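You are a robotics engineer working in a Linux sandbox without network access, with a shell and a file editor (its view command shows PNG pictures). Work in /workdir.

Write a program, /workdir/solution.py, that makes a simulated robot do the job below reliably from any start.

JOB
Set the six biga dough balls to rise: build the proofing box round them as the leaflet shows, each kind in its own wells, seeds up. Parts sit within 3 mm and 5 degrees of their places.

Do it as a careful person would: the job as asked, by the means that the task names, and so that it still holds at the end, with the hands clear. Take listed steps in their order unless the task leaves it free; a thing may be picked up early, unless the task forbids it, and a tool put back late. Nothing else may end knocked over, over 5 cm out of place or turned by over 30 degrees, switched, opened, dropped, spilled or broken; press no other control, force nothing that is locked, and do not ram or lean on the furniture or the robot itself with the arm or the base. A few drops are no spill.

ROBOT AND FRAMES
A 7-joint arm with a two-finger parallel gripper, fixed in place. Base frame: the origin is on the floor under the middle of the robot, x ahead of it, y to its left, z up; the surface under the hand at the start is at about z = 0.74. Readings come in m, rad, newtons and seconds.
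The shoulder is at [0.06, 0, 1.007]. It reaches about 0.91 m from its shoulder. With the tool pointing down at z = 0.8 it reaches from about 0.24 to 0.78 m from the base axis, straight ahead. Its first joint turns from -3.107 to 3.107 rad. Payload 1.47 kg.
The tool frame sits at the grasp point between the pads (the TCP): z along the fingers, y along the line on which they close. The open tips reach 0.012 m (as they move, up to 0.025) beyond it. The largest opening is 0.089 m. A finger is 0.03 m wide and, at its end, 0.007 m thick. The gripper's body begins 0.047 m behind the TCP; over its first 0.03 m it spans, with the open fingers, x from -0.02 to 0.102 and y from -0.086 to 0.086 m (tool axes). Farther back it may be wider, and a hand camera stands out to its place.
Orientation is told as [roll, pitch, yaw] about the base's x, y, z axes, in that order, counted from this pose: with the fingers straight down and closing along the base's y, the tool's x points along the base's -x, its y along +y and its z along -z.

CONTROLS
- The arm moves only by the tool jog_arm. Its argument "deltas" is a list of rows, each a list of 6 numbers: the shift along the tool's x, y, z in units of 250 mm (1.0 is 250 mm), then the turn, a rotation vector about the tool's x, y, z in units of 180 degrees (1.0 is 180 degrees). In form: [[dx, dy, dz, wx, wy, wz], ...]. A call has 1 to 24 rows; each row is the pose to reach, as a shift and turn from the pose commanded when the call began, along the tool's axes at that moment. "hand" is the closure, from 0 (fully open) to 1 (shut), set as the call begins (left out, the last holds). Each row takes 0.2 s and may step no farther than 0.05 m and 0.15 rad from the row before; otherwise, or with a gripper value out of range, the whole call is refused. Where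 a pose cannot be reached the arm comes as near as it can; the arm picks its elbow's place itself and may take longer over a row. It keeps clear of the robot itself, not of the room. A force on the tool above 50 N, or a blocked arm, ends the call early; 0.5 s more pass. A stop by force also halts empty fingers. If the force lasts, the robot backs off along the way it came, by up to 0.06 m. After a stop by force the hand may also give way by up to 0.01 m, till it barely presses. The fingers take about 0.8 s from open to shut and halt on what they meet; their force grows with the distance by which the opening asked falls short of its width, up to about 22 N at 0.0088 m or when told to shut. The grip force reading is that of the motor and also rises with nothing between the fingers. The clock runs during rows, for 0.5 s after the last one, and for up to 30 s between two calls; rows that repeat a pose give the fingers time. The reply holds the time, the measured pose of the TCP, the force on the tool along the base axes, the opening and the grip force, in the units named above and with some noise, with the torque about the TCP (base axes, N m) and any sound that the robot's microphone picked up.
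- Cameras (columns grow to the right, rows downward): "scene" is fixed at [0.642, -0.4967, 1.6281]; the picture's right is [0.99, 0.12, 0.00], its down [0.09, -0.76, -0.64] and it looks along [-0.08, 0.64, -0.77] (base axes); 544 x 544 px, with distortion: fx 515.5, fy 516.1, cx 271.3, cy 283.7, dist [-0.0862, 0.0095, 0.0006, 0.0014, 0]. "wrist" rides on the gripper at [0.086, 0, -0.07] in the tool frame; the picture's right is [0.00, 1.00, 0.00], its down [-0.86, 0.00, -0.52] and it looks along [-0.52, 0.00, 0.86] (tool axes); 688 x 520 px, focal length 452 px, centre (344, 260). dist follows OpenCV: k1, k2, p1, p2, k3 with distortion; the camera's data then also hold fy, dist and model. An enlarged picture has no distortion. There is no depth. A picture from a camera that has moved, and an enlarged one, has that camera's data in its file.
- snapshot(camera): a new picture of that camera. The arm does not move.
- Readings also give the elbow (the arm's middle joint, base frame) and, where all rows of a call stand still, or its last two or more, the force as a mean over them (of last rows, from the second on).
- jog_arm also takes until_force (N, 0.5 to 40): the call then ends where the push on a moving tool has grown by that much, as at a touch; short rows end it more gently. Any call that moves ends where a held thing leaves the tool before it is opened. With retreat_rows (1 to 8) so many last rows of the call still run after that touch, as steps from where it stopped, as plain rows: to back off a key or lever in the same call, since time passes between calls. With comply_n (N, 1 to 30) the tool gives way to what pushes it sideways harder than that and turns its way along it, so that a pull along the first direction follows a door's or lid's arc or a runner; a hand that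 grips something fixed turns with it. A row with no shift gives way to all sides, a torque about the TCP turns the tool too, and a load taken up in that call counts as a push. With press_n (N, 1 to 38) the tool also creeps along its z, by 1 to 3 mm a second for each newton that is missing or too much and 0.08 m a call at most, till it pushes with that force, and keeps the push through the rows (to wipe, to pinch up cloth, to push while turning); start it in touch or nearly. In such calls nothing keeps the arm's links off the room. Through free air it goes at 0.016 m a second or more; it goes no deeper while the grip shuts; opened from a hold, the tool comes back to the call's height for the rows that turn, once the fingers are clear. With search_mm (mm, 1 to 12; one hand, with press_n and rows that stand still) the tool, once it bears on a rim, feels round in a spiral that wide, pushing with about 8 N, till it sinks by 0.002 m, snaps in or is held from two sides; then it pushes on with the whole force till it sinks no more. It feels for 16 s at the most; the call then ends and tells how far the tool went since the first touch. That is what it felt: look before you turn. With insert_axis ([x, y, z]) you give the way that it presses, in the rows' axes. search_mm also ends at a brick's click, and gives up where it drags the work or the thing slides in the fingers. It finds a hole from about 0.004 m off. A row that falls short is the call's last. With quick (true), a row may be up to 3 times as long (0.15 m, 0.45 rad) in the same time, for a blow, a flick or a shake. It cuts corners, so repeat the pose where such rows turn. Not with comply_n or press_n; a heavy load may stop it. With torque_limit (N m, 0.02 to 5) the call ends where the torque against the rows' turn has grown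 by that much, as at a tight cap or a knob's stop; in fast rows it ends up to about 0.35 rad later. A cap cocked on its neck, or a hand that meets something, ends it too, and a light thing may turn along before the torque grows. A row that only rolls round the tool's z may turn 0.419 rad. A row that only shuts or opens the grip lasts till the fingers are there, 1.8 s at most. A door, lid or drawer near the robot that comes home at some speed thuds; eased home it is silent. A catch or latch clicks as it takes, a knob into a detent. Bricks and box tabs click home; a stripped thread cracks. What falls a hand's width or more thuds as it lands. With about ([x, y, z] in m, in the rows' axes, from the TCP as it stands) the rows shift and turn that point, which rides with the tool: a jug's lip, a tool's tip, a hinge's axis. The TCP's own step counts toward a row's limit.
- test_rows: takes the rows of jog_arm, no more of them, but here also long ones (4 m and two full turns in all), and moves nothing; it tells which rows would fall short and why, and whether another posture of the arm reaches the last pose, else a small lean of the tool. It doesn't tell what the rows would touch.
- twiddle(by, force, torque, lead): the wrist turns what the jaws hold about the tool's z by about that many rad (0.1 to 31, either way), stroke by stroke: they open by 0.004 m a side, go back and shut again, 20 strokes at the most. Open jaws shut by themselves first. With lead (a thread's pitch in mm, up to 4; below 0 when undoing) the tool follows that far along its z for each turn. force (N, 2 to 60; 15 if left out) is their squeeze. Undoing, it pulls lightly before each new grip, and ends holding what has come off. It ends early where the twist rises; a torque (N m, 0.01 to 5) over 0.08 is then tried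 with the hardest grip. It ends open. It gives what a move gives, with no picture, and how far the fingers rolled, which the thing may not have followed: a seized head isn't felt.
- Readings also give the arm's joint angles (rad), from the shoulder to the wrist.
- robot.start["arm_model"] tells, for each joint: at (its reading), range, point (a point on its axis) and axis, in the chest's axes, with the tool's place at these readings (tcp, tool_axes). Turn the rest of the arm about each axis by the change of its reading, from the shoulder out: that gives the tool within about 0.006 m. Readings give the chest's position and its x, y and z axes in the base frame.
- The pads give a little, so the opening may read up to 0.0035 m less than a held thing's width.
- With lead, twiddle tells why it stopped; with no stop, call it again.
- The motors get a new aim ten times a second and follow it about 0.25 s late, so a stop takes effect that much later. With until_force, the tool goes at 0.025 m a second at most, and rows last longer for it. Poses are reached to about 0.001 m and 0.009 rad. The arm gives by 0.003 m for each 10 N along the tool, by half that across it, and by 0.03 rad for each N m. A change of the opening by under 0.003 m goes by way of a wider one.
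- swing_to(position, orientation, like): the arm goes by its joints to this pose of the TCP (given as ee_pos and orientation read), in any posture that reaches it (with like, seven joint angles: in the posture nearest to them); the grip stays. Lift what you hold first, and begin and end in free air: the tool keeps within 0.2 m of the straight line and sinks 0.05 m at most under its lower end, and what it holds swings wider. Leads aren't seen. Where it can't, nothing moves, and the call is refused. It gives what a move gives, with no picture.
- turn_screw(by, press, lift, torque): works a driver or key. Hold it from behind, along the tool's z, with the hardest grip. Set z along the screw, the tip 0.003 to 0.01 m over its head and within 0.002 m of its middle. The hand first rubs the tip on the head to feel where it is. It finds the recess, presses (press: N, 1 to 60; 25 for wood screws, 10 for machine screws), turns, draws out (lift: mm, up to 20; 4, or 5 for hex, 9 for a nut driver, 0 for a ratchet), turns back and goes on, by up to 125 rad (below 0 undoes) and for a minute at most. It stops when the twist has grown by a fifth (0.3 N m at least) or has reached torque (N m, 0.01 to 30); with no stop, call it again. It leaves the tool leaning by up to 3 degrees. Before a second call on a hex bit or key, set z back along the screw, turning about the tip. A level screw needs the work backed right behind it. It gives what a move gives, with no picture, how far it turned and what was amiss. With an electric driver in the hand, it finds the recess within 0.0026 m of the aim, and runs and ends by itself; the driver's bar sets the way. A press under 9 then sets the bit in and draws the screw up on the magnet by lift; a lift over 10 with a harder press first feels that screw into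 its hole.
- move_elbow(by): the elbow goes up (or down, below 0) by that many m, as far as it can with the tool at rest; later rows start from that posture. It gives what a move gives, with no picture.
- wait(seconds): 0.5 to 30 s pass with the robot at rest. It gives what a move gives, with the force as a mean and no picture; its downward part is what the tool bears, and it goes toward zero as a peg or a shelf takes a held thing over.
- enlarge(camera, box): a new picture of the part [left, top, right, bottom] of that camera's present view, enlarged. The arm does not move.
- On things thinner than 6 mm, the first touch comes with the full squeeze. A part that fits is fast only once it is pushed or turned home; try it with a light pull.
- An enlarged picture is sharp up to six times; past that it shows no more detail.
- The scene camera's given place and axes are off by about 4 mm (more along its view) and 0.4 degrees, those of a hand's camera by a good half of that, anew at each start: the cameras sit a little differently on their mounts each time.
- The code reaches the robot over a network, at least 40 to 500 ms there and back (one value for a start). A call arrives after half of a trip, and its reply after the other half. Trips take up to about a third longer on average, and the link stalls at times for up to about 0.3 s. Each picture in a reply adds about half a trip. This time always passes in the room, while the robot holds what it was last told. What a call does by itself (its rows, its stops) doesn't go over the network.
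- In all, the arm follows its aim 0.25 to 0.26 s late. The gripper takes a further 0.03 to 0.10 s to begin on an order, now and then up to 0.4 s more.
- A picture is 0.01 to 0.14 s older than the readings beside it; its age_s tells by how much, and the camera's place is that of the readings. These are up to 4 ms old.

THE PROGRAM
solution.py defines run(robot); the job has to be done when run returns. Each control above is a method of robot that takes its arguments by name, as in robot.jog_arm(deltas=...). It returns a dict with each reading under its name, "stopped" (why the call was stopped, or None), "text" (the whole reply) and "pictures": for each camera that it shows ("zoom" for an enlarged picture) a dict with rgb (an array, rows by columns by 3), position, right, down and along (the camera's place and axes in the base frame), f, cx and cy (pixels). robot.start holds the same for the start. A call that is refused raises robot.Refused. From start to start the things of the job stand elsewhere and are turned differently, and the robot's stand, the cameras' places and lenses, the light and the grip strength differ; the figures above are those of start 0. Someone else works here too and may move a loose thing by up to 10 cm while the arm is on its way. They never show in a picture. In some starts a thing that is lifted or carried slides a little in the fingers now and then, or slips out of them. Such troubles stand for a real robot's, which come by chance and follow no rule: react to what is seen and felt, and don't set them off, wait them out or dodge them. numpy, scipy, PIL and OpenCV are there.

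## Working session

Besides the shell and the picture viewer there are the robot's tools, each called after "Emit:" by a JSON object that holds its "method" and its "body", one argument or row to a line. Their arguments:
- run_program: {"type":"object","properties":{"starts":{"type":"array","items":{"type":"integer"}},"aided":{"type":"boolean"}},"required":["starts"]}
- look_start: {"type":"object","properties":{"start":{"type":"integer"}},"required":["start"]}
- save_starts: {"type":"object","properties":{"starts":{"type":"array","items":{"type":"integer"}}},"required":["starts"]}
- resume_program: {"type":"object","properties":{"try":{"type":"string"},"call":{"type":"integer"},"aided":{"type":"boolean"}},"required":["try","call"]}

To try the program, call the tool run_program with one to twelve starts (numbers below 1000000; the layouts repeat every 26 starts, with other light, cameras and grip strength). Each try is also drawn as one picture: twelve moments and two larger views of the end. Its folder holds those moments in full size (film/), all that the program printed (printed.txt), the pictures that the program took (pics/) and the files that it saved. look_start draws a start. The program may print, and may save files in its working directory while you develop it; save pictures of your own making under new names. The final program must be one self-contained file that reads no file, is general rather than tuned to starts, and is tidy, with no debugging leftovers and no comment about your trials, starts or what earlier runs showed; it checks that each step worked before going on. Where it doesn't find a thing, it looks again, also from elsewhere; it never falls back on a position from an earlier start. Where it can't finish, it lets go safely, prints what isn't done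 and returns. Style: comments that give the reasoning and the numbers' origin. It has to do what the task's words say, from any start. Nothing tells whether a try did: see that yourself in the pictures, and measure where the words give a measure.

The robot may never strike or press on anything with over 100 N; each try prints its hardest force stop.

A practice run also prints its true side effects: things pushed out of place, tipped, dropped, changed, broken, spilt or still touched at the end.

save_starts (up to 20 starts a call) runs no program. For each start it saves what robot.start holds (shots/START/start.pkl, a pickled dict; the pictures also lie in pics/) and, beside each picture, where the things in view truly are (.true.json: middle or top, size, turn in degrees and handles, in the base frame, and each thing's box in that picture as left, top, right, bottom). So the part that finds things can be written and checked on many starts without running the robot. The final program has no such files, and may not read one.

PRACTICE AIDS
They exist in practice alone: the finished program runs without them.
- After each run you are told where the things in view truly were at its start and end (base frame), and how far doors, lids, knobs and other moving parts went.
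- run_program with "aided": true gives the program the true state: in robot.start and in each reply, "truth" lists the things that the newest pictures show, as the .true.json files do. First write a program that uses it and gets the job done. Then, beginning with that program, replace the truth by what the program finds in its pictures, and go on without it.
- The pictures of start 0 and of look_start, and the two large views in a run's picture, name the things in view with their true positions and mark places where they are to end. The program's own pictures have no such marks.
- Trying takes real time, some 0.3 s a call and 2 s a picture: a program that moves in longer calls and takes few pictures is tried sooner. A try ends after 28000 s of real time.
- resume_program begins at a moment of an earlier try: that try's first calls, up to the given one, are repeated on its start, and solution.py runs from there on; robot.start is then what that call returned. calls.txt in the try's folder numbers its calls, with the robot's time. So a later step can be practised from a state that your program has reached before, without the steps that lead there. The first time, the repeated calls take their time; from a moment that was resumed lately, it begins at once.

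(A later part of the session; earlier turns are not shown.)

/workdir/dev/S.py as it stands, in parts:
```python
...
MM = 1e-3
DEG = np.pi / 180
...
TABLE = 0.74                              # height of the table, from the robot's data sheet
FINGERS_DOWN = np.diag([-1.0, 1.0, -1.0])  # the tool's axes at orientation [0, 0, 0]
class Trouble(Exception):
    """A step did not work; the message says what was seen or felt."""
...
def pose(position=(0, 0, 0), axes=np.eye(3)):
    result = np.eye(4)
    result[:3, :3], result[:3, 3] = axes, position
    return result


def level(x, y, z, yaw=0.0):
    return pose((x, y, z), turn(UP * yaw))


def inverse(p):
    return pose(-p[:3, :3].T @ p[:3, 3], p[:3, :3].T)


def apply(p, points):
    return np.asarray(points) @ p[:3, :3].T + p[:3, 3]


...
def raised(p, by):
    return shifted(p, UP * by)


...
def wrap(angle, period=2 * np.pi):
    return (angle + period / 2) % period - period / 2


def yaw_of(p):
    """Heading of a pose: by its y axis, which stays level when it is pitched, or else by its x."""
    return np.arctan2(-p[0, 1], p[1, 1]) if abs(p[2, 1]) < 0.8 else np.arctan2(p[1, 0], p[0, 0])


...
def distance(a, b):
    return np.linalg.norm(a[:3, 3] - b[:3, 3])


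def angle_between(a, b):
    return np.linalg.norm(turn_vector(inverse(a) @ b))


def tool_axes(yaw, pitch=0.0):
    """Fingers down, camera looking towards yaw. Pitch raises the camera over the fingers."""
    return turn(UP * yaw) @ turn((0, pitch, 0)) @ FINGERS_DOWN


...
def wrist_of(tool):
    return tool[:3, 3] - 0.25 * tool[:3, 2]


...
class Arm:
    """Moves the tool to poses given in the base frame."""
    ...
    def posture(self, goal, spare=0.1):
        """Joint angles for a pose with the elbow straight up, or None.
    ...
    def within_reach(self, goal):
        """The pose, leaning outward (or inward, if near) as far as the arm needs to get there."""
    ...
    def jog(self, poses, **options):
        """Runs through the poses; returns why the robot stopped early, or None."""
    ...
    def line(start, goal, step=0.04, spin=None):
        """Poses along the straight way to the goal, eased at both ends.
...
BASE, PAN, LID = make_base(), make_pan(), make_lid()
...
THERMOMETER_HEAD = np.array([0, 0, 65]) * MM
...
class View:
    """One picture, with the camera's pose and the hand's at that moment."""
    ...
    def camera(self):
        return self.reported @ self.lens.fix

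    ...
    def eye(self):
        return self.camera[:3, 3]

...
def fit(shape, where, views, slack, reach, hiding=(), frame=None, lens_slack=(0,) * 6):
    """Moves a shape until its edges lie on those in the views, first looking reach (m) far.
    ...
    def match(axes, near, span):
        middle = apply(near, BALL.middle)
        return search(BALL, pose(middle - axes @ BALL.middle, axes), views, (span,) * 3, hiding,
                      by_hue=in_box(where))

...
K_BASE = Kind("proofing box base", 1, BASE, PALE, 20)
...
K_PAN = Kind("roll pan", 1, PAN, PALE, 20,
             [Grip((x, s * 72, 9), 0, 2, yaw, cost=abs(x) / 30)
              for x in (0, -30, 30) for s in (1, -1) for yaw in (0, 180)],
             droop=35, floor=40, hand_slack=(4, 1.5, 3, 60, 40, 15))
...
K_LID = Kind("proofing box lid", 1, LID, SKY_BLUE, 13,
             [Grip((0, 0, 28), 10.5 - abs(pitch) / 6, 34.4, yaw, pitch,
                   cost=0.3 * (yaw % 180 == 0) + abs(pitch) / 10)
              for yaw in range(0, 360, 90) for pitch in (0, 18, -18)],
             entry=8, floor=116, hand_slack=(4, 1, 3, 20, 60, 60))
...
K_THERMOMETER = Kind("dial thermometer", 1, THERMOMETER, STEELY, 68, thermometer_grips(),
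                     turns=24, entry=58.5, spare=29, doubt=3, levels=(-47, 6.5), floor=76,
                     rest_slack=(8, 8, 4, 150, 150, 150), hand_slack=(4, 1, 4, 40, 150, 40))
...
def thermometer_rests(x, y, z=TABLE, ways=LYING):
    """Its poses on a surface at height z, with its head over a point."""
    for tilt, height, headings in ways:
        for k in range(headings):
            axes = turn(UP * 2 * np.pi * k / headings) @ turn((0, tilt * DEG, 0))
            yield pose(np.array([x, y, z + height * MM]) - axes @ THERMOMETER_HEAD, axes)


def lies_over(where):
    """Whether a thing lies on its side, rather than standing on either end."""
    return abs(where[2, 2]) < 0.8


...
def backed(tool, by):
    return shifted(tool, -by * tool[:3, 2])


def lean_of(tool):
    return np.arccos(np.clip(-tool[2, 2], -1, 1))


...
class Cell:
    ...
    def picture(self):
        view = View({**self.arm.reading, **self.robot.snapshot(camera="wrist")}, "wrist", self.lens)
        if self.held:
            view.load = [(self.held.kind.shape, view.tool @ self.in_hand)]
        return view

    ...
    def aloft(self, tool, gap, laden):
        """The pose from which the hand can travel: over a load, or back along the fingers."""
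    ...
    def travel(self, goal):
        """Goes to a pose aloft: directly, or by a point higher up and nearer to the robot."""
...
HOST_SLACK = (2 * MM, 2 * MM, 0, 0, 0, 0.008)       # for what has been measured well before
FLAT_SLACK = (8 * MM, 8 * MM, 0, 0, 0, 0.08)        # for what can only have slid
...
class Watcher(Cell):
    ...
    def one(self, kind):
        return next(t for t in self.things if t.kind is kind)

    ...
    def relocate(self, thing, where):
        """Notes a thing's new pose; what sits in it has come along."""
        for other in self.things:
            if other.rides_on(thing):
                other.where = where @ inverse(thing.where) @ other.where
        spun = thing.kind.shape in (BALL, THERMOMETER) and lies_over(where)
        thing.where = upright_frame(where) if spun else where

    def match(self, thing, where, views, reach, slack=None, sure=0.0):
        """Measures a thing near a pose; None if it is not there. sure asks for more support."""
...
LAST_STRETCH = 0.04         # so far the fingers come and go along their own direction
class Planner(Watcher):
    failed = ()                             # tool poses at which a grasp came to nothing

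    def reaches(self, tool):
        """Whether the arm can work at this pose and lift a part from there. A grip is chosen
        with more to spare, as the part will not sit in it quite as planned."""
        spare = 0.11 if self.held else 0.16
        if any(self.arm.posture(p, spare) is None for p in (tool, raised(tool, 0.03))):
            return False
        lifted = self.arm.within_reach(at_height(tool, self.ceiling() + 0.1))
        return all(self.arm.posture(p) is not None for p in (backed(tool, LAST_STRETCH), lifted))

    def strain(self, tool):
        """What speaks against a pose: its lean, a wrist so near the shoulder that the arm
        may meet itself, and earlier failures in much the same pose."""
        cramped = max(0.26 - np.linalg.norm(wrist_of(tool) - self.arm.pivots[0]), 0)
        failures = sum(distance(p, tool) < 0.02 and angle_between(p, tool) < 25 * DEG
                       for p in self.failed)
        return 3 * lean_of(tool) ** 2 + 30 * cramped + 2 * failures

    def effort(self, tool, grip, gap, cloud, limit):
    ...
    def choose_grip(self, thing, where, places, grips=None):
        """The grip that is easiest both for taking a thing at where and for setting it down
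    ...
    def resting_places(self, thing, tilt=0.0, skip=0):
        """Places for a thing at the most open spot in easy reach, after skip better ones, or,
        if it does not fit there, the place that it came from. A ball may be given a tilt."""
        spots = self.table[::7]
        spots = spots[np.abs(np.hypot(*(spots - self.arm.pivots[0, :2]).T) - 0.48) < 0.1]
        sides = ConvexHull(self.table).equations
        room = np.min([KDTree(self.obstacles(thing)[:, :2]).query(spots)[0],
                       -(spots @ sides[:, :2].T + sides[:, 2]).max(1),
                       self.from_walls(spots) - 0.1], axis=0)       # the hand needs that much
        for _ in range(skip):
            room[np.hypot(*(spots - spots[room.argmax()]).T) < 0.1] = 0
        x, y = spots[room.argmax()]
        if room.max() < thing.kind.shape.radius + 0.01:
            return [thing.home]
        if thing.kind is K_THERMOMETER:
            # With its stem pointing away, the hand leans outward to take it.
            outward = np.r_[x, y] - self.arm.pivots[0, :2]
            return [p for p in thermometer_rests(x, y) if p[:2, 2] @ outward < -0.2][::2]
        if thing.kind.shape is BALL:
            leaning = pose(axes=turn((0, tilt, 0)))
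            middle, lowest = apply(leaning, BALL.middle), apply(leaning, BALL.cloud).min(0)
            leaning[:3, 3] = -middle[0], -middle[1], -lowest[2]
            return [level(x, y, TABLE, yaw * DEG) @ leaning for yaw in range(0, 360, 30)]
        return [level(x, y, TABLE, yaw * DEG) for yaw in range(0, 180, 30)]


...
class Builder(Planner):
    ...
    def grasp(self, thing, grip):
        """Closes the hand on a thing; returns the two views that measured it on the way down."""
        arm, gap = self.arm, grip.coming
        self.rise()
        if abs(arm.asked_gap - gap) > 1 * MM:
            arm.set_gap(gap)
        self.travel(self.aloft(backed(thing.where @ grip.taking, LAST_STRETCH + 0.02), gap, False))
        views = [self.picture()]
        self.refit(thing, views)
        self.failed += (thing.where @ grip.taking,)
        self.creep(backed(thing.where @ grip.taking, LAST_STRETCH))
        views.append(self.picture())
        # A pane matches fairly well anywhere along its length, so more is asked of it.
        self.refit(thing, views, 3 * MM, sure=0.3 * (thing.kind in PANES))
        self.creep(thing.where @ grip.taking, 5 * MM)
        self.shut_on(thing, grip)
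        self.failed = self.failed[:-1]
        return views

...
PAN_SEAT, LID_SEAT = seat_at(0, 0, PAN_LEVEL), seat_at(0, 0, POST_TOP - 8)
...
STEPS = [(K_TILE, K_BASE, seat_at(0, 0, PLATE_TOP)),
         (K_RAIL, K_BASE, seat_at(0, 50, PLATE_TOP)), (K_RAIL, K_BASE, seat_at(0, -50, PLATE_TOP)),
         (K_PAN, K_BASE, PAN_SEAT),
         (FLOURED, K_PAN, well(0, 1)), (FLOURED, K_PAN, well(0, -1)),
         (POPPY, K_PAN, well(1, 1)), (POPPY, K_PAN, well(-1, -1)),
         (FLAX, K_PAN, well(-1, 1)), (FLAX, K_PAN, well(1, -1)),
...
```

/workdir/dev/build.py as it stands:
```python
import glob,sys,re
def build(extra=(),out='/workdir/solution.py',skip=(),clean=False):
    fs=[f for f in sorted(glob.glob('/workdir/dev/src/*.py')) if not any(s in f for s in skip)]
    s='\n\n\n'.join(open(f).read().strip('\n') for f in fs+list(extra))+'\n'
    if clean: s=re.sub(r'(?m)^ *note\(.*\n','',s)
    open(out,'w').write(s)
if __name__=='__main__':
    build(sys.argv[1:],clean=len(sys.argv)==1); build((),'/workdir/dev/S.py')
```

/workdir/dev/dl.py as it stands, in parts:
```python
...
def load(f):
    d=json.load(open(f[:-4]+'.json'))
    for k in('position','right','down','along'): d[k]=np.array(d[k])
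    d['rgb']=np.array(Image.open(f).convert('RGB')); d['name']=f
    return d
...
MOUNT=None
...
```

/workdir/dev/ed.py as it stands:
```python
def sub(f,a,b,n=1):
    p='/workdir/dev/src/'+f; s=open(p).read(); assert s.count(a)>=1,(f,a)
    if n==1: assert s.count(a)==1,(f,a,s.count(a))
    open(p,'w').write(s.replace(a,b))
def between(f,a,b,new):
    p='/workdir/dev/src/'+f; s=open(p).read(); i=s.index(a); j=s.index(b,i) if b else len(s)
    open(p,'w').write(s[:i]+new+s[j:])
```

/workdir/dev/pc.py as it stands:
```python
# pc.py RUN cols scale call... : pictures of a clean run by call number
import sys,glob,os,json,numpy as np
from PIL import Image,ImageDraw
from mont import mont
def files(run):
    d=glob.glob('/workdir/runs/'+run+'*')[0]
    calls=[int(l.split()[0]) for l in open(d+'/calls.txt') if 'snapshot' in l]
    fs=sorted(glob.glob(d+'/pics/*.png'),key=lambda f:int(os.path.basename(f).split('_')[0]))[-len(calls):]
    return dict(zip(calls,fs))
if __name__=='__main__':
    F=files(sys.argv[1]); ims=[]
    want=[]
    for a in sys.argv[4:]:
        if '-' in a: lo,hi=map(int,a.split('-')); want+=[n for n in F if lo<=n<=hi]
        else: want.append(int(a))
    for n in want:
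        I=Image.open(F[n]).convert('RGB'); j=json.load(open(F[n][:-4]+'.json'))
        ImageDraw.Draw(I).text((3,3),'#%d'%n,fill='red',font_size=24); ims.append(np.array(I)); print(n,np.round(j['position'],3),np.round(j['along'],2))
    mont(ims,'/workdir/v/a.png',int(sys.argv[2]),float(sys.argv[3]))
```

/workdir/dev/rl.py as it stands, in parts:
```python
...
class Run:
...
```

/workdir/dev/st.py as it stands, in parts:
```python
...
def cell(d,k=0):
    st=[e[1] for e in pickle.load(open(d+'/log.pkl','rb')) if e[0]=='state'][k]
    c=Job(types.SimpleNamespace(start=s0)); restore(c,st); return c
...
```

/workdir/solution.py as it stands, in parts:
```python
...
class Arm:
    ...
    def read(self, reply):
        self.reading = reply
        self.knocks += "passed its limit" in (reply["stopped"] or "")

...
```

View /workdir/v/a.png

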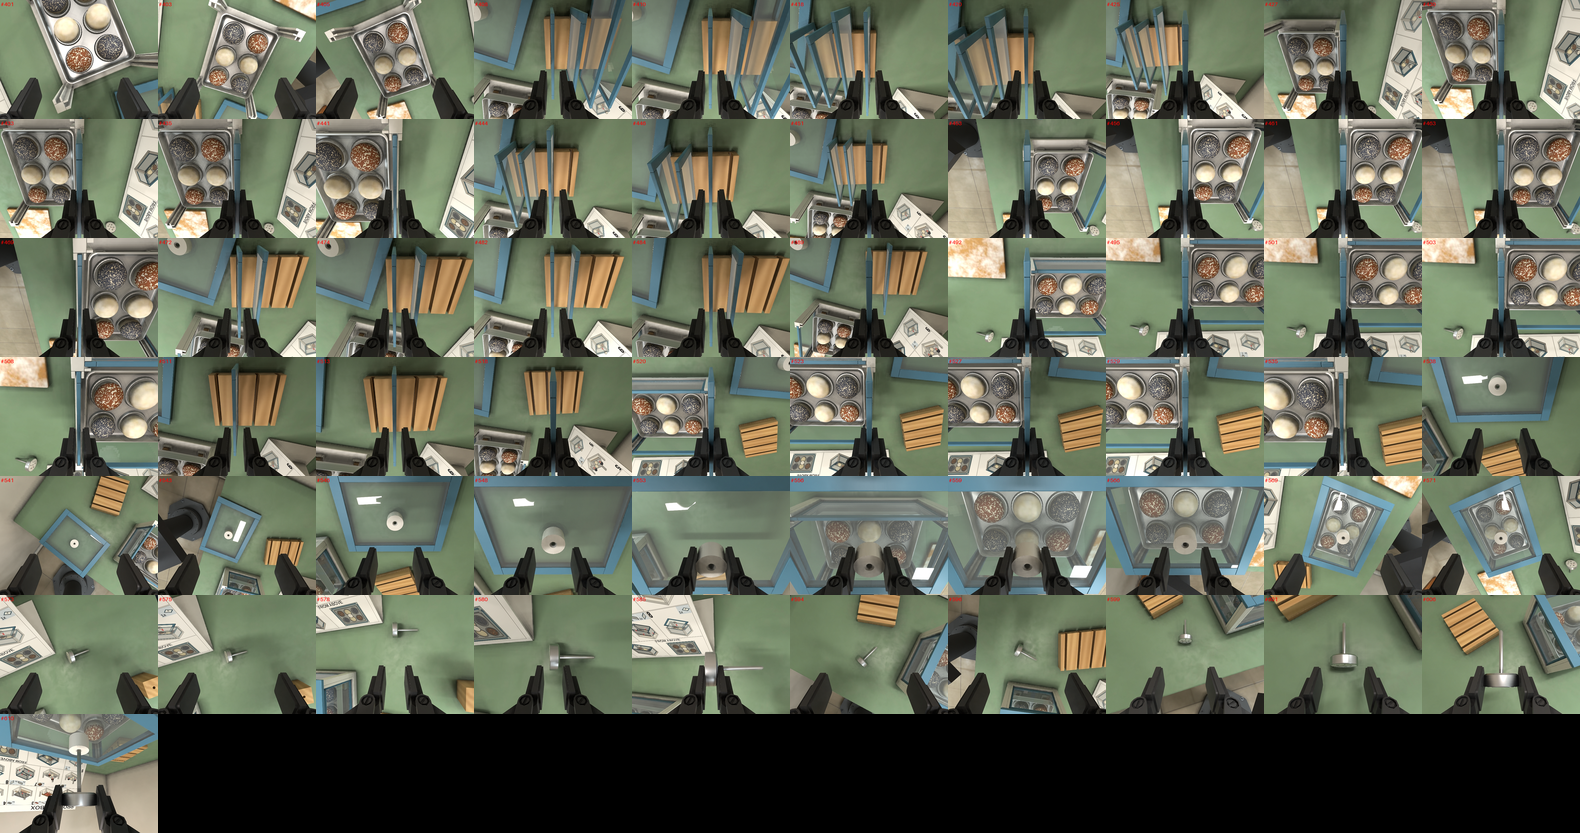

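```bash
cd /workdir; cat dev/rl.py | head -40; sed -n '/^class View/,/def project/p' dev/src/50_vision.py | head -30; python3 dev/pc.py 046_start329 4 0.4 590-620; grep -n "def calibrate" -A22 dev/src/75_watch.py
```

```text
import pickle,numpy as np,json,glob,os
from dl import *
from S import *
np.set_printoptions(suppress=True,linewidth=200,precision=2)
class Run:
    def __init__(s,d):
        d=glob.glob('runs/'+d+'*')[0] if not os.path.exists(d) else d
        s.dir=d; s.log=pickle.load(open(d+'/log.pkl','rb'))
        s.V=[e for e in s.log if e[0]=='view']; s.fits=[e for e in s.log if e[0]=='fit']
        fs=sorted(glob.glob(d+'/pics/*.png'),key=lambda f:int(os.path.basename(f).split('_')[0]))[-len(s.V):]
        s.file={e[1]:f for e,f in zip(s.V,fs)}; s.e={e[1]:e for e in s.V}
        s.lens=Lens(); L=[e[1] for e in s.log if e[0]=='lens']
        if L: s.lens.fix=L[-1]
    def view(s,n,lens=None):
        e=s.e[n]; p=load(s.file[n]); T=e[2]
        v=View({'pictures':{'w':p},'ee_pos':T[:3,3],'orientation':Rot.from_matrix(T[:3,:3]@FINGERS_DOWN).as_euler('xyz'),'finger_gap':e[3]},'w',lens or s.lens)
        v.raw=p['rgb']; v.n=n; v.truth=e[4]; return v
    def fitsof(s,n): return [(getattr(S,e[1]),e[3]) for e in s.fits if e[4] and e[4][-1]==n and e[1]]
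    def show(s,ns,cols=3,scale=.75,out='v/a.png'):
        ims=[]
        for n in ns:
            I=Image.fromarray(draw(s.view(n),s.fitsof(n))); ImageDraw.Draw(I).text((3,3),'#%d'%n,fill='red'); ims.append(np.array(I))
        mont(ims,out,cols,scale)
if __name__=='__main__':
    import sys
    r=Run(sys.argv[1]); r.show([int(a) for a in sys.argv[4:]],int(sys.argv[2]),float(sys.argv[3]))
class View:
    """One picture, with the camera's pose and the hand's at that moment."""

    def __init__(self, reading, camera, lens):
        picture = reading["pictures"][camera]
        self.lens, self.tool, self.gap = lens, tool_pose(reading), reading["finger_gap"]
        self.rgb = blurred(picture["rgb"].astype(np.float32), 0.6)
        # Ratios of colours stay the same in light and shade, hence the logarithm.
        self.log = np.log(self.rgb + 6)
        self.hues = self.log[..., ::2] - self.log[..., 1:2]
        axes = np.column_stack([picture["right"], picture["down"], picture["along"]])
        self.reported = pose(picture["position"], Rotation.from_matrix(axes).as_matrix())
        self.focal = np.array([picture["f"], picture.get("fy", picture["f"])])
        self.centre = np.array([picture["cx"], picture["cy"]]) - 0.5
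        self.size = np.array(self.rgb.shape[1::-1])
        self.load = []                      # (shape, pose) of what the hand holds
        self.free = np.ones(self.rgb.shape[:2], np.uint8)
        for low, high in hand_boxes(self.gap)[:8]:
            corners = list(itertools.product(*zip(low - 1.5 * MM, high + 1.5 * MM)))
            pixels, depth = self.project(apply(self.tool, corners))
            if depth.min() > 0:
                cv2.fillConvexPoly(self.free, cv2.convexHull(pixels.astype(np.int32)), 0)

    @property
    def camera(self):
        return self.reported @ self.lens.fix

    @property
    def eye(self):
        return self.camera[:3, 3]
222:    def calibrate(self, views):
223-        """Fits the camera's mounting to the base, seen from all round."""
224-        base = self.one(K_BASE)
225-        middle = base.where[:3, 3] + 0.05 * UP
226-        facing = self.arm.bearing(middle)[0] + np.pi
227-        close = [self.look_at(middle, 0.33, facing + side, CAMERA_LEAN - slant * DEG)
228-                 for side, slant in ((-2.2, 15), (-1, 35), (0, 0), (1, 35), (2.2, 15))]
229-        base.where = level(*base.where[:2, 3], TABLE, yaw_of(base.where))
230-        for reach in (8 * MM, 3 * MM):
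231-            base.where = fit(BASE, base.where, views + close, (0.01, 0.01, 0.002, 0, 0, 0.05),
232-                             reach, lens_slack=[0.003] * 3 + [0.006] * 3).where
233-        if any(self.match(base, base.where, [view], 3 * MM, HOST_SLACK) is None for view in close):
234-            self.lens.fix = np.eye(4)
235-            raise Missing(base)
236-        for thing in self.others(base):
237-            if not thing.lost and thing.kind.grips and thing.kind is not K_THERMOMETER:
238-                found = self.pin_down(thing, views + close)
239-                thing.where = found.where if found.support > 0.45 else thing.where
240-        if views:
241-            self.seek(self.things, views, self.table)
242-
243-Traceback (most recent call last):
  File "/workdir/dev/pc.py", line 19, in <module>
    mont(ims,'/workdir/v/a.png',int(sys.argv[2]),float(sys.argv[3]))
    ~~~~^^^^^^^^^^^^^^^^^^^^^^^^^^^^^^^^^^^^^^^^^^^^^^^^^^^^^^^^^^^^
  File "/workdir/dev/mont.py", line 6, in mont
    w=max(i.width for i in ims);h=max(i.height for i in ims)
ValueError: max() iterable argument is empty
```

```bash
cd /workdir; cp solution.py dev/S.py; grep -n "^CAMERA\|^def looking_at" -A1 dev/src/*.py | head; cat > dev/t121.py <<'EOF'
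import sys,re,glob,types
sys.path.insert(0,'dev')
from rl import *
from st import cell
import S; S.note=lambda *a:None
np.set_printoptions(precision=1)
r=Run('041_start278'); v=r.view(r.V[3][1]); MOUNT=inverse(v.reported)@v.tool
c=cell(r.dir,10); c.lens.fix=np.eye(4); d='runs/046_start330'
def view(n,gap=.0888):
    p=load(d+'/pics/%03d_wrist.png'%n); T=pose(p['position'],Rot.from_matrix(np.column_stack([p['right'],p['down'],p['along']])).as_matrix())@MOUNT
    v=View({'pictures':{'w':p},'ee_pos':T[:3,3],'orientation':Rot.from_matrix(T[:3,:3]@FINGERS_DOWN).as_euler('xyz'),'finger_gap':gap},'w',c.lens); v.n=n; return v
ns=sorted(int(os.path.basename(f)[:3]) for f in glob.glob(d+'/pics/*_wrist.png'))
base,pan=c.one(K_BASE),c.one(K_PAN); vs=[view(n) for n in ns if 0<n<32]
w=level(.423,.382,TABLE,yaw_of(base.where))
for reach in (8*MM,3*MM): f=fit(BASE,w,vs,(.01,.01,.002,0,0,.05),reach,lens_slack=[.003]*3+[.006]*3); w=f.where
print('base',w[:3,3]/MM,yaw_of(w)/DEG,f.support); c.relocate(base,w); c.relocate(pan,w@PAN_SEAT@level(0,0,0,np.pi*round(wrap(yaw_of(pan.where)-yaw_of(w))/np.pi)))
def m(v,tag):
    b=c.match(base,base.where,v,3*MM,HOST_SLACK); p=c.match(pan,pan.where,v,3*MM,FLAT_SLACK)
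    print(tag,'base',None if b is None else b[:3,3]/MM,'pan',None if p is None else p[:3,3]/MM)
for n in ns:
    if 110<n<406:
        v=view(n)
        if np.hypot(*(v.eye[:2]-(.423,.382)))<.09 and v.camera[2,2]<-.99: m([v],n)
m([view(403),view(405)],'403/5'); m([view(427,.005)],427); m([view(453,.005)],453); m([view(569),view(571)],'569')
EOF
python3 dev/t121.py; python3 - <<'EOF'
import sys; sys.path.insert(0,'/workdir/dev')
from st import *
c=cell('/workdir/runs/041_start277',15); t=c.one(K_THERMOMETER); goal=c.one(K_LID).where@STEPS[15][2]
ps=c.resting_places(t); print(len(ps))
for p in ps:
    t.where=p; t0=time.time(); g=c.choose_grip(t,p,[goal])
    if not g: print('none'); continue
    tool=p@g.taking; top=c.aloft(backed(tool,LAST_STRETCH+.02),g.coming,False)
    print(p[:3,3],p[:2,2],'lean %.0f'%(lean_of(tool)/DEG),'top',top[:3,3],'lean %.0f'%(lean_of(top)/DEG),'wrist',wrist_of(top)-c.arm.pivots[0],wrist_of(tool)-c.arm.pivots[0],c.arm.posture(top))
EOF
```

```text
dev/src/70_cell.py:5:CAMERA_AT = np.array([0.086, 0, -0.07])    # the hand's camera in the tool frame
dev/src/70_cell.py:6:CAMERA_LEAN = 31.1 * DEG                   # between its line of sight and the fingers
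dev/src/70_cell.py-7-OVERHEAD = 15 * MM                         # room kept over the tallest part on the way
--
dev/src/70_cell.py:10:def looking_at(target, reach, yaw, pitch=CAMERA_LEAN):
dev/src/70_cell.py-11-    """The tool's pose that puts target in the middle of the picture."""
base [425.5 384.  739.2] -42.96157831499398 0.9294243723208818
243 base [424.9 384.1 739.2] pan [426.1 383.9 779.2]
281 base [425.3 383.  739.2] pan [426.3 383.2 779.2]
321 base [425.5 382.8 739.2] pan [426.5 382.7 779.2]
386 base [424.2 384.3 739.2] pan [425.2 384.3 779.2]
9
[0.21 0.46 0.74] [-0.82 -0.48] lean 27 top [0.08 0.39 0.93] lean 27 wrist [-0.08  0.33  0.15] [-0.01  0.37 -0.01] [ 1.71 -0.34  0.    2.57 -0.61  0.82  1.59]
[0.19 0.49 0.74] [-0.48 -0.82] lean 45 top [0.09 0.32 0.93] lean 32 wrist [-0.05  0.21  0.14] [ 0.    0.27 -0.06] [ 1.65 -0.81  0.    2.96 -0.63  0.68  1.  ]
none
[0.13 0.49 0.74] [ 0.48 -0.82] lean 27 top [0.2  0.36 0.93] lean 27 wrist [0.2  0.26 0.15] [ 0.16  0.33 -0.01] [ 1.03 -0.39  0.    2.63  0.61  0.76 -1.49]
[0.22 0.45 0.76] [-0.97 -0.26] lean 45 top [0.03 0.4  0.93] lean 45 wrist [-0.2   0.35  0.1 ] [-0.08  0.38 -0.06] [ 2.04 -0.08  0.    2.36 -0.83  1.21  2.23]
[0.2  0.48 0.76] [-0.71 -0.71] lean 45 top [0.06 0.34 0.93] lean 45 wrist [-0.12  0.21  0.1 ] [-0.04  0.3  -0.06] [ 1.91 -0.64  0.    2.89 -1.06  0.82  1.85]
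none
none
none
Traceback (most recent call last):
  File "/workdir/dev/t121.py", line 24, in <module>
    m([view(403),view(405)],'403/5'); m([view(427,.005)],427); m([view(453,.005)],453); m([view(569),view(571)],'569')
       ~~~~^^^^^
  File "/workdir/dev/t121.py", line 10, in view
    p=load(d+'/pics/%03d_wrist.png'%n); T=pose(p['position'],Rot.from_matrix(np.column_stack([p['right'],p['down'],p['along']])).as_matrix())@MOUNT
  File "/workdir/dev/dl.py", line 5, in load
    d=json.load(open(f[:-4]+'.json'))
                ~~~~^^^^^^^^^^^^^^^^
FileNotFoundError: [Errno 2] No such file or directory: 'runs/046_start330/pics/403_wrist.json'
```

```bash
cd /workdir; ls runs/046_start329/pics | sort -n | tail -6; timeout 60 python3 - <<'EOF'
import sys; sys.path.insert(0,'/workdir/dev')
from st import *
import json
c=cell('/workdir/runs/041_start277',15); R=[]
for d in glob.glob('/workdir/runs/03[4-9]*/log.pkl')+glob.glob('/workdir/runs/04*/log.pkl'):
    L=pickle.load(open(d,'rb')); s=[e[1] for e in L if e[0]=='state']
    if not s: continue
    piv=s[0]['model'][2][0]
    for e in L:
        if e[0]=='view':
            w=wrist_of(e[2])-piv
            if w[2]<.17: R.append((np.hypot(*w[:2]),w[2],lean_of(e[2])/DEG))
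R=np.array(sorted(R)); print(len(R)); print(R[:24].T)
t=c.one(K_THERMOMETER); goal=c.one(K_LID).where@STEPS[15][2]
for p in thermometer_rests(0,0):
    p[:2,3]+=np.array([.174,.443])-apply(p,(0,0,.036))[:2]
    if abs(wrap(np.arctan2(-p[1,2],-p[0,2])-55*DEG))>35*DEG or not lies_over(p): continue
    t.where=p; g=c.choose_grip(t,p,[goal])
    if not g: print('none',p[:3,2]); continue
    tool=p@g.taking; top=c.aloft(backed(tool,LAST_STRETCH+.02),g.coming,False)
    print(p[:3,2],'lean %.0f'%(lean_of(tool)/DEG),'top',top[:3,3],'lean %.0f'%(lean_of(top)/DEG),'wrist',wrist_of(top)-c.arm.pivots[0],wrist_of(tool)-c.arm.pivots[0],c.arm.posture(top))
EOF
```

```text
590_wrist.json
590_wrist.png
601_wrist.json
601_wrist.png
603_wrist.json
603_wrist.png
3823
[[ 0.2   0.21  0.21  0.21  0.22  0.22  0.22  0.22  0.22  0.22  0.22  0.22  0.22  0.22  0.22  0.22  0.23  0.23  0.23  0.23  0.23  0.23  0.23  0.23]
 [ 0.07  0.02  0.16  0.1   0.02  0.1   0.1   0.13  0.1   0.02  0.1   0.02  0.02  0.11  0.13  0.13  0.02  0.11  0.13  0.13  0.13  0.02  0.13  0.13]
 [66.33 33.28 31.05 31.17 32.88 31.28 31.4  25.64 31.11 31.73 31.11 32.97 33.8  52.2  24.66 27.28 32.   55.81 53.24 24.97 26.28 31.53 26.18 24.05]]
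[-0.82 -0.48  0.31] lean 27 top [0.08 0.39 0.93] lean 27 wrist [-0.08  0.33  0.15] [-0.01  0.37 -0.01] [ 1.72 -0.34  0.    2.58 -0.61  0.83  1.6 ]
[-0.67 -0.67  0.31] lean 36 top [0.07 0.34 0.93] lean 36 wrist [-0.09  0.23  0.13] [-0.01  0.31 -0.03] [ 1.78 -0.65  0.    2.86 -0.82  0.74  1.57]
[-0.48 -0.82  0.31] lean 45 top [0.09 0.3  0.93] lean 29 wrist [-0.05  0.21  0.14] [ 0.01  0.26 -0.06] [ 1.65 -0.85  0.    2.96 -0.55  0.74  0.91]
none [-0.25 -0.92  0.31]
none [-0.   -0.95  0.31]
[-0.87 -0.5   0.  ] lean 45 top [0.03 0.36 0.93] lean 45 wrist [-0.18  0.27  0.1 ] [-0.07  0.34 -0.06] [ 2.06 -0.33  0.    2.63 -0.94  1.06  2.11]
[-0.71 -0.71  0.  ] lean 45 top [0.06 0.33 0.93] lean 45 wrist [-0.13  0.2   0.1 ] [-0.04  0.29 -0.06] [ 1.94 -0.68  0.    2.91 -1.04  0.85  1.85]
[-0.5  -0.87  0.  ] lean 45 top [0.09 0.3  0.93] lean 27 wrist [-0.05  0.22  0.15] [ 0.01  0.26 -0.06] [ 1.66 -0.82  0.    2.92 -0.51  0.79  0.88]
none [-0.26 -0.97  0.  ]
none [-0. -1.  0.]
```

```bash
cd /workdir/dev; cat > /tmp/e1.py <<'EOF'
from ed import *
sub('80_skills.py','''    failed = ()                             # tool poses at which a grasp came to nothing
''','''    failed = ()                             # tool poses at which a grasp came to nothing
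    barred = ()                             # and those to which the arm found no way
''')
sub('80_skills.py','''        failures = sum(distance(p, tool) < 0.02 and angle_between(p, tool) < 25 * DEG
                       for p in self.failed)
        return 3 * lean_of(tool) ** 2 + 30 * cramped + 2 * failures
''','''        failed, barred = (sum(distance(p, tool) < 0.02 and angle_between(p, tool) < 25 * DEG
                              for p in poses) for poses in (self.failed, self.barred))
        return np.inf if barred else 3 * lean_of(tool) ** 2 + 30 * cramped + 2 * failed
''')
sub('80_skills.py','''        self.travel(self.aloft(backed(thing.where @ grip.taking, LAST_STRETCH + 0.02), gap, False))
        views = [self.picture()]''','''        above = self.aloft(backed(thing.where @ grip.taking, LAST_STRETCH + 0.02), gap, False)
        try:
            self.travel(above)
        except Trouble:
            # The arm may have met itself. Setting the hand upright takes the wrist outward.
            self.barred += (thing.where @ grip.taking,)
            upright = pose(raised(arm.aim, 0.08)[:3, 3], tool_axes(yaw_of(arm.aim)))
            arm.jog(Arm.line(arm.aim, arm.within_reach(upright)), until_force=8)
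            raise
        views = [self.picture()]''')
sub('80_skills.py','''        spots = spots[np.abs(np.hypot(*(spots - self.arm.pivots[0, :2]).T) - 0.48) < 0.1]
''','''        out = np.hypot(*(spots - self.arm.pivots[0, :2]).T)
        # The hand leans far outward to take the thermometer, with the wrist 0.25 m farther in.
        spots = spots[(out > (0.5 if thing.kind is K_THERMOMETER else 0.38)) & (out < 0.58)]
''')
EOF
PYTHONPATH=. python3 /tmp/e1.py; cd ..; python3 dev/build.py; awk 'length>100' solution.py; cp solution.py dev/S.py; cat > /tmp/t.py <<'EOF'
import sys; sys.path.insert(0,'/workdir/dev')
from st import *
for s in sys.argv[1:]:
    c=cell('/workdir/runs/041_start'+s,15); t=c.one(K_THERMOMETER); goal=c.one(K_LID).where@STEPS[15][2]
    ps=c.resting_places(t); o=[]
    for p in ps:
        g=c.choose_grip(t,p,[goal])
        if g: o.append(np.hypot(*(wrist_of(c.aloft(backed(p@g.taking,.06),g.coming,False))-c.arm.pivots[0])[:2])); last=p,g
    print(s,apply(ps[0],THERMOMETER_HEAD),len(ps),np.array(o),flush=True)
p,g=last; t.where=p; c.rise=lambda:0; c.arm.set_gap=lambda g:0; c.arm.jog=lambda ps,**k:print(len(ps),k)
def tr(g): raise Trouble('x')
c.travel=tr
try: c.grasp(t,g)
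except Trouble as e: print('raised',e,len(c.barred),c.choose_grip(t,p,[goal]) is g)
EOF
(timeout 50 python3 /tmp/t.py 277 275 280 & timeout 50 python3 /tmp/t.py 278 276 293; wait)
```

```text
277 [0.09 0.52 0.76] 9 [0.45 0.31 0.37 0.47 0.36 0.27 0.26 0.39]
278 [0.18 0.5  0.76] 9 [0.45 0.36 0.31 0.44 0.38 0.25 0.25]
275 [0.44 0.33 0.76] 9 [0.43 0.29 0.36 0.46 0.34 0.24 0.38]
276 [0.15 0.5  0.76] 9 [0.46 0.37 0.29 0.43 0.39 0.24 0.34]
```

```bash
cd /workdir; python3 dev/build.py; awk 'length>100' solution.py | wc -l; wc -l solution.py; python3 -c "import ast;ast.parse(open('solution.py').read())"; python3 -m pyflakes solution.py 2>&1 | head; diff dev/clean_v3.py solution.py; cp solution.py dev/clean_v4.py
```

```text
0
2448 solution.py
python3.13: No module named pyflakes
1759a1760
>     barred = ()                             # and those to which the arm found no way
1774,1776c1775,1777
<         failures = sum(distance(p, tool) < 0.02 and angle_between(p, tool) < 25 * DEG
<                        for p in self.failed)
<         return 3 * lean_of(tool) ** 2 + 30 * cramped + 2 * failures
---
>         failed, barred = (sum(distance(p, tool) < 0.02 and angle_between(p, tool) < 25 * DEG
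>                               for p in poses) for poses in (self.failed, self.barred))
>         return np.inf if barred else 3 * lean_of(tool) ** 2 + 30 * cramped + 2 * failed
1830c1831,1833
<         spots = spots[np.abs(np.hypot(*(spots - self.arm.pivots[0, :2]).T) - 0.48) < 0.1]
---
>         out = np.hypot(*(spots - self.arm.pivots[0, :2]).T)
>         # The hand leans far outward to take the thermometer, with the wrist 0.25 m farther in.
>         spots = spots[(out > (0.5 if thing.kind is K_THERMOMETER else 0.38)) & (out < 0.58)]
1894c1897,1905
<         self.travel(self.aloft(backed(thing.where @ grip.taking, LAST_STRETCH + 0.02), gap, False))
---
>         above = self.aloft(backed(thing.where @ grip.taking, LAST_STRETCH + 0.02), gap, False)
>         try:
>             self.travel(above)
>         except Trouble:
>             # The arm may have met itself. Setting the hand upright takes the wrist outward.
>             self.barred += (thing.where @ grip.taking,)
>             upright = pose(raised(arm.aim, 0.08)[:3, 3], tool_axes(yaw_of(arm.aim)))
>             arm.jog(Arm.line(arm.aim, arm.within_reach(upright)), until_force=8)
>             raise
```

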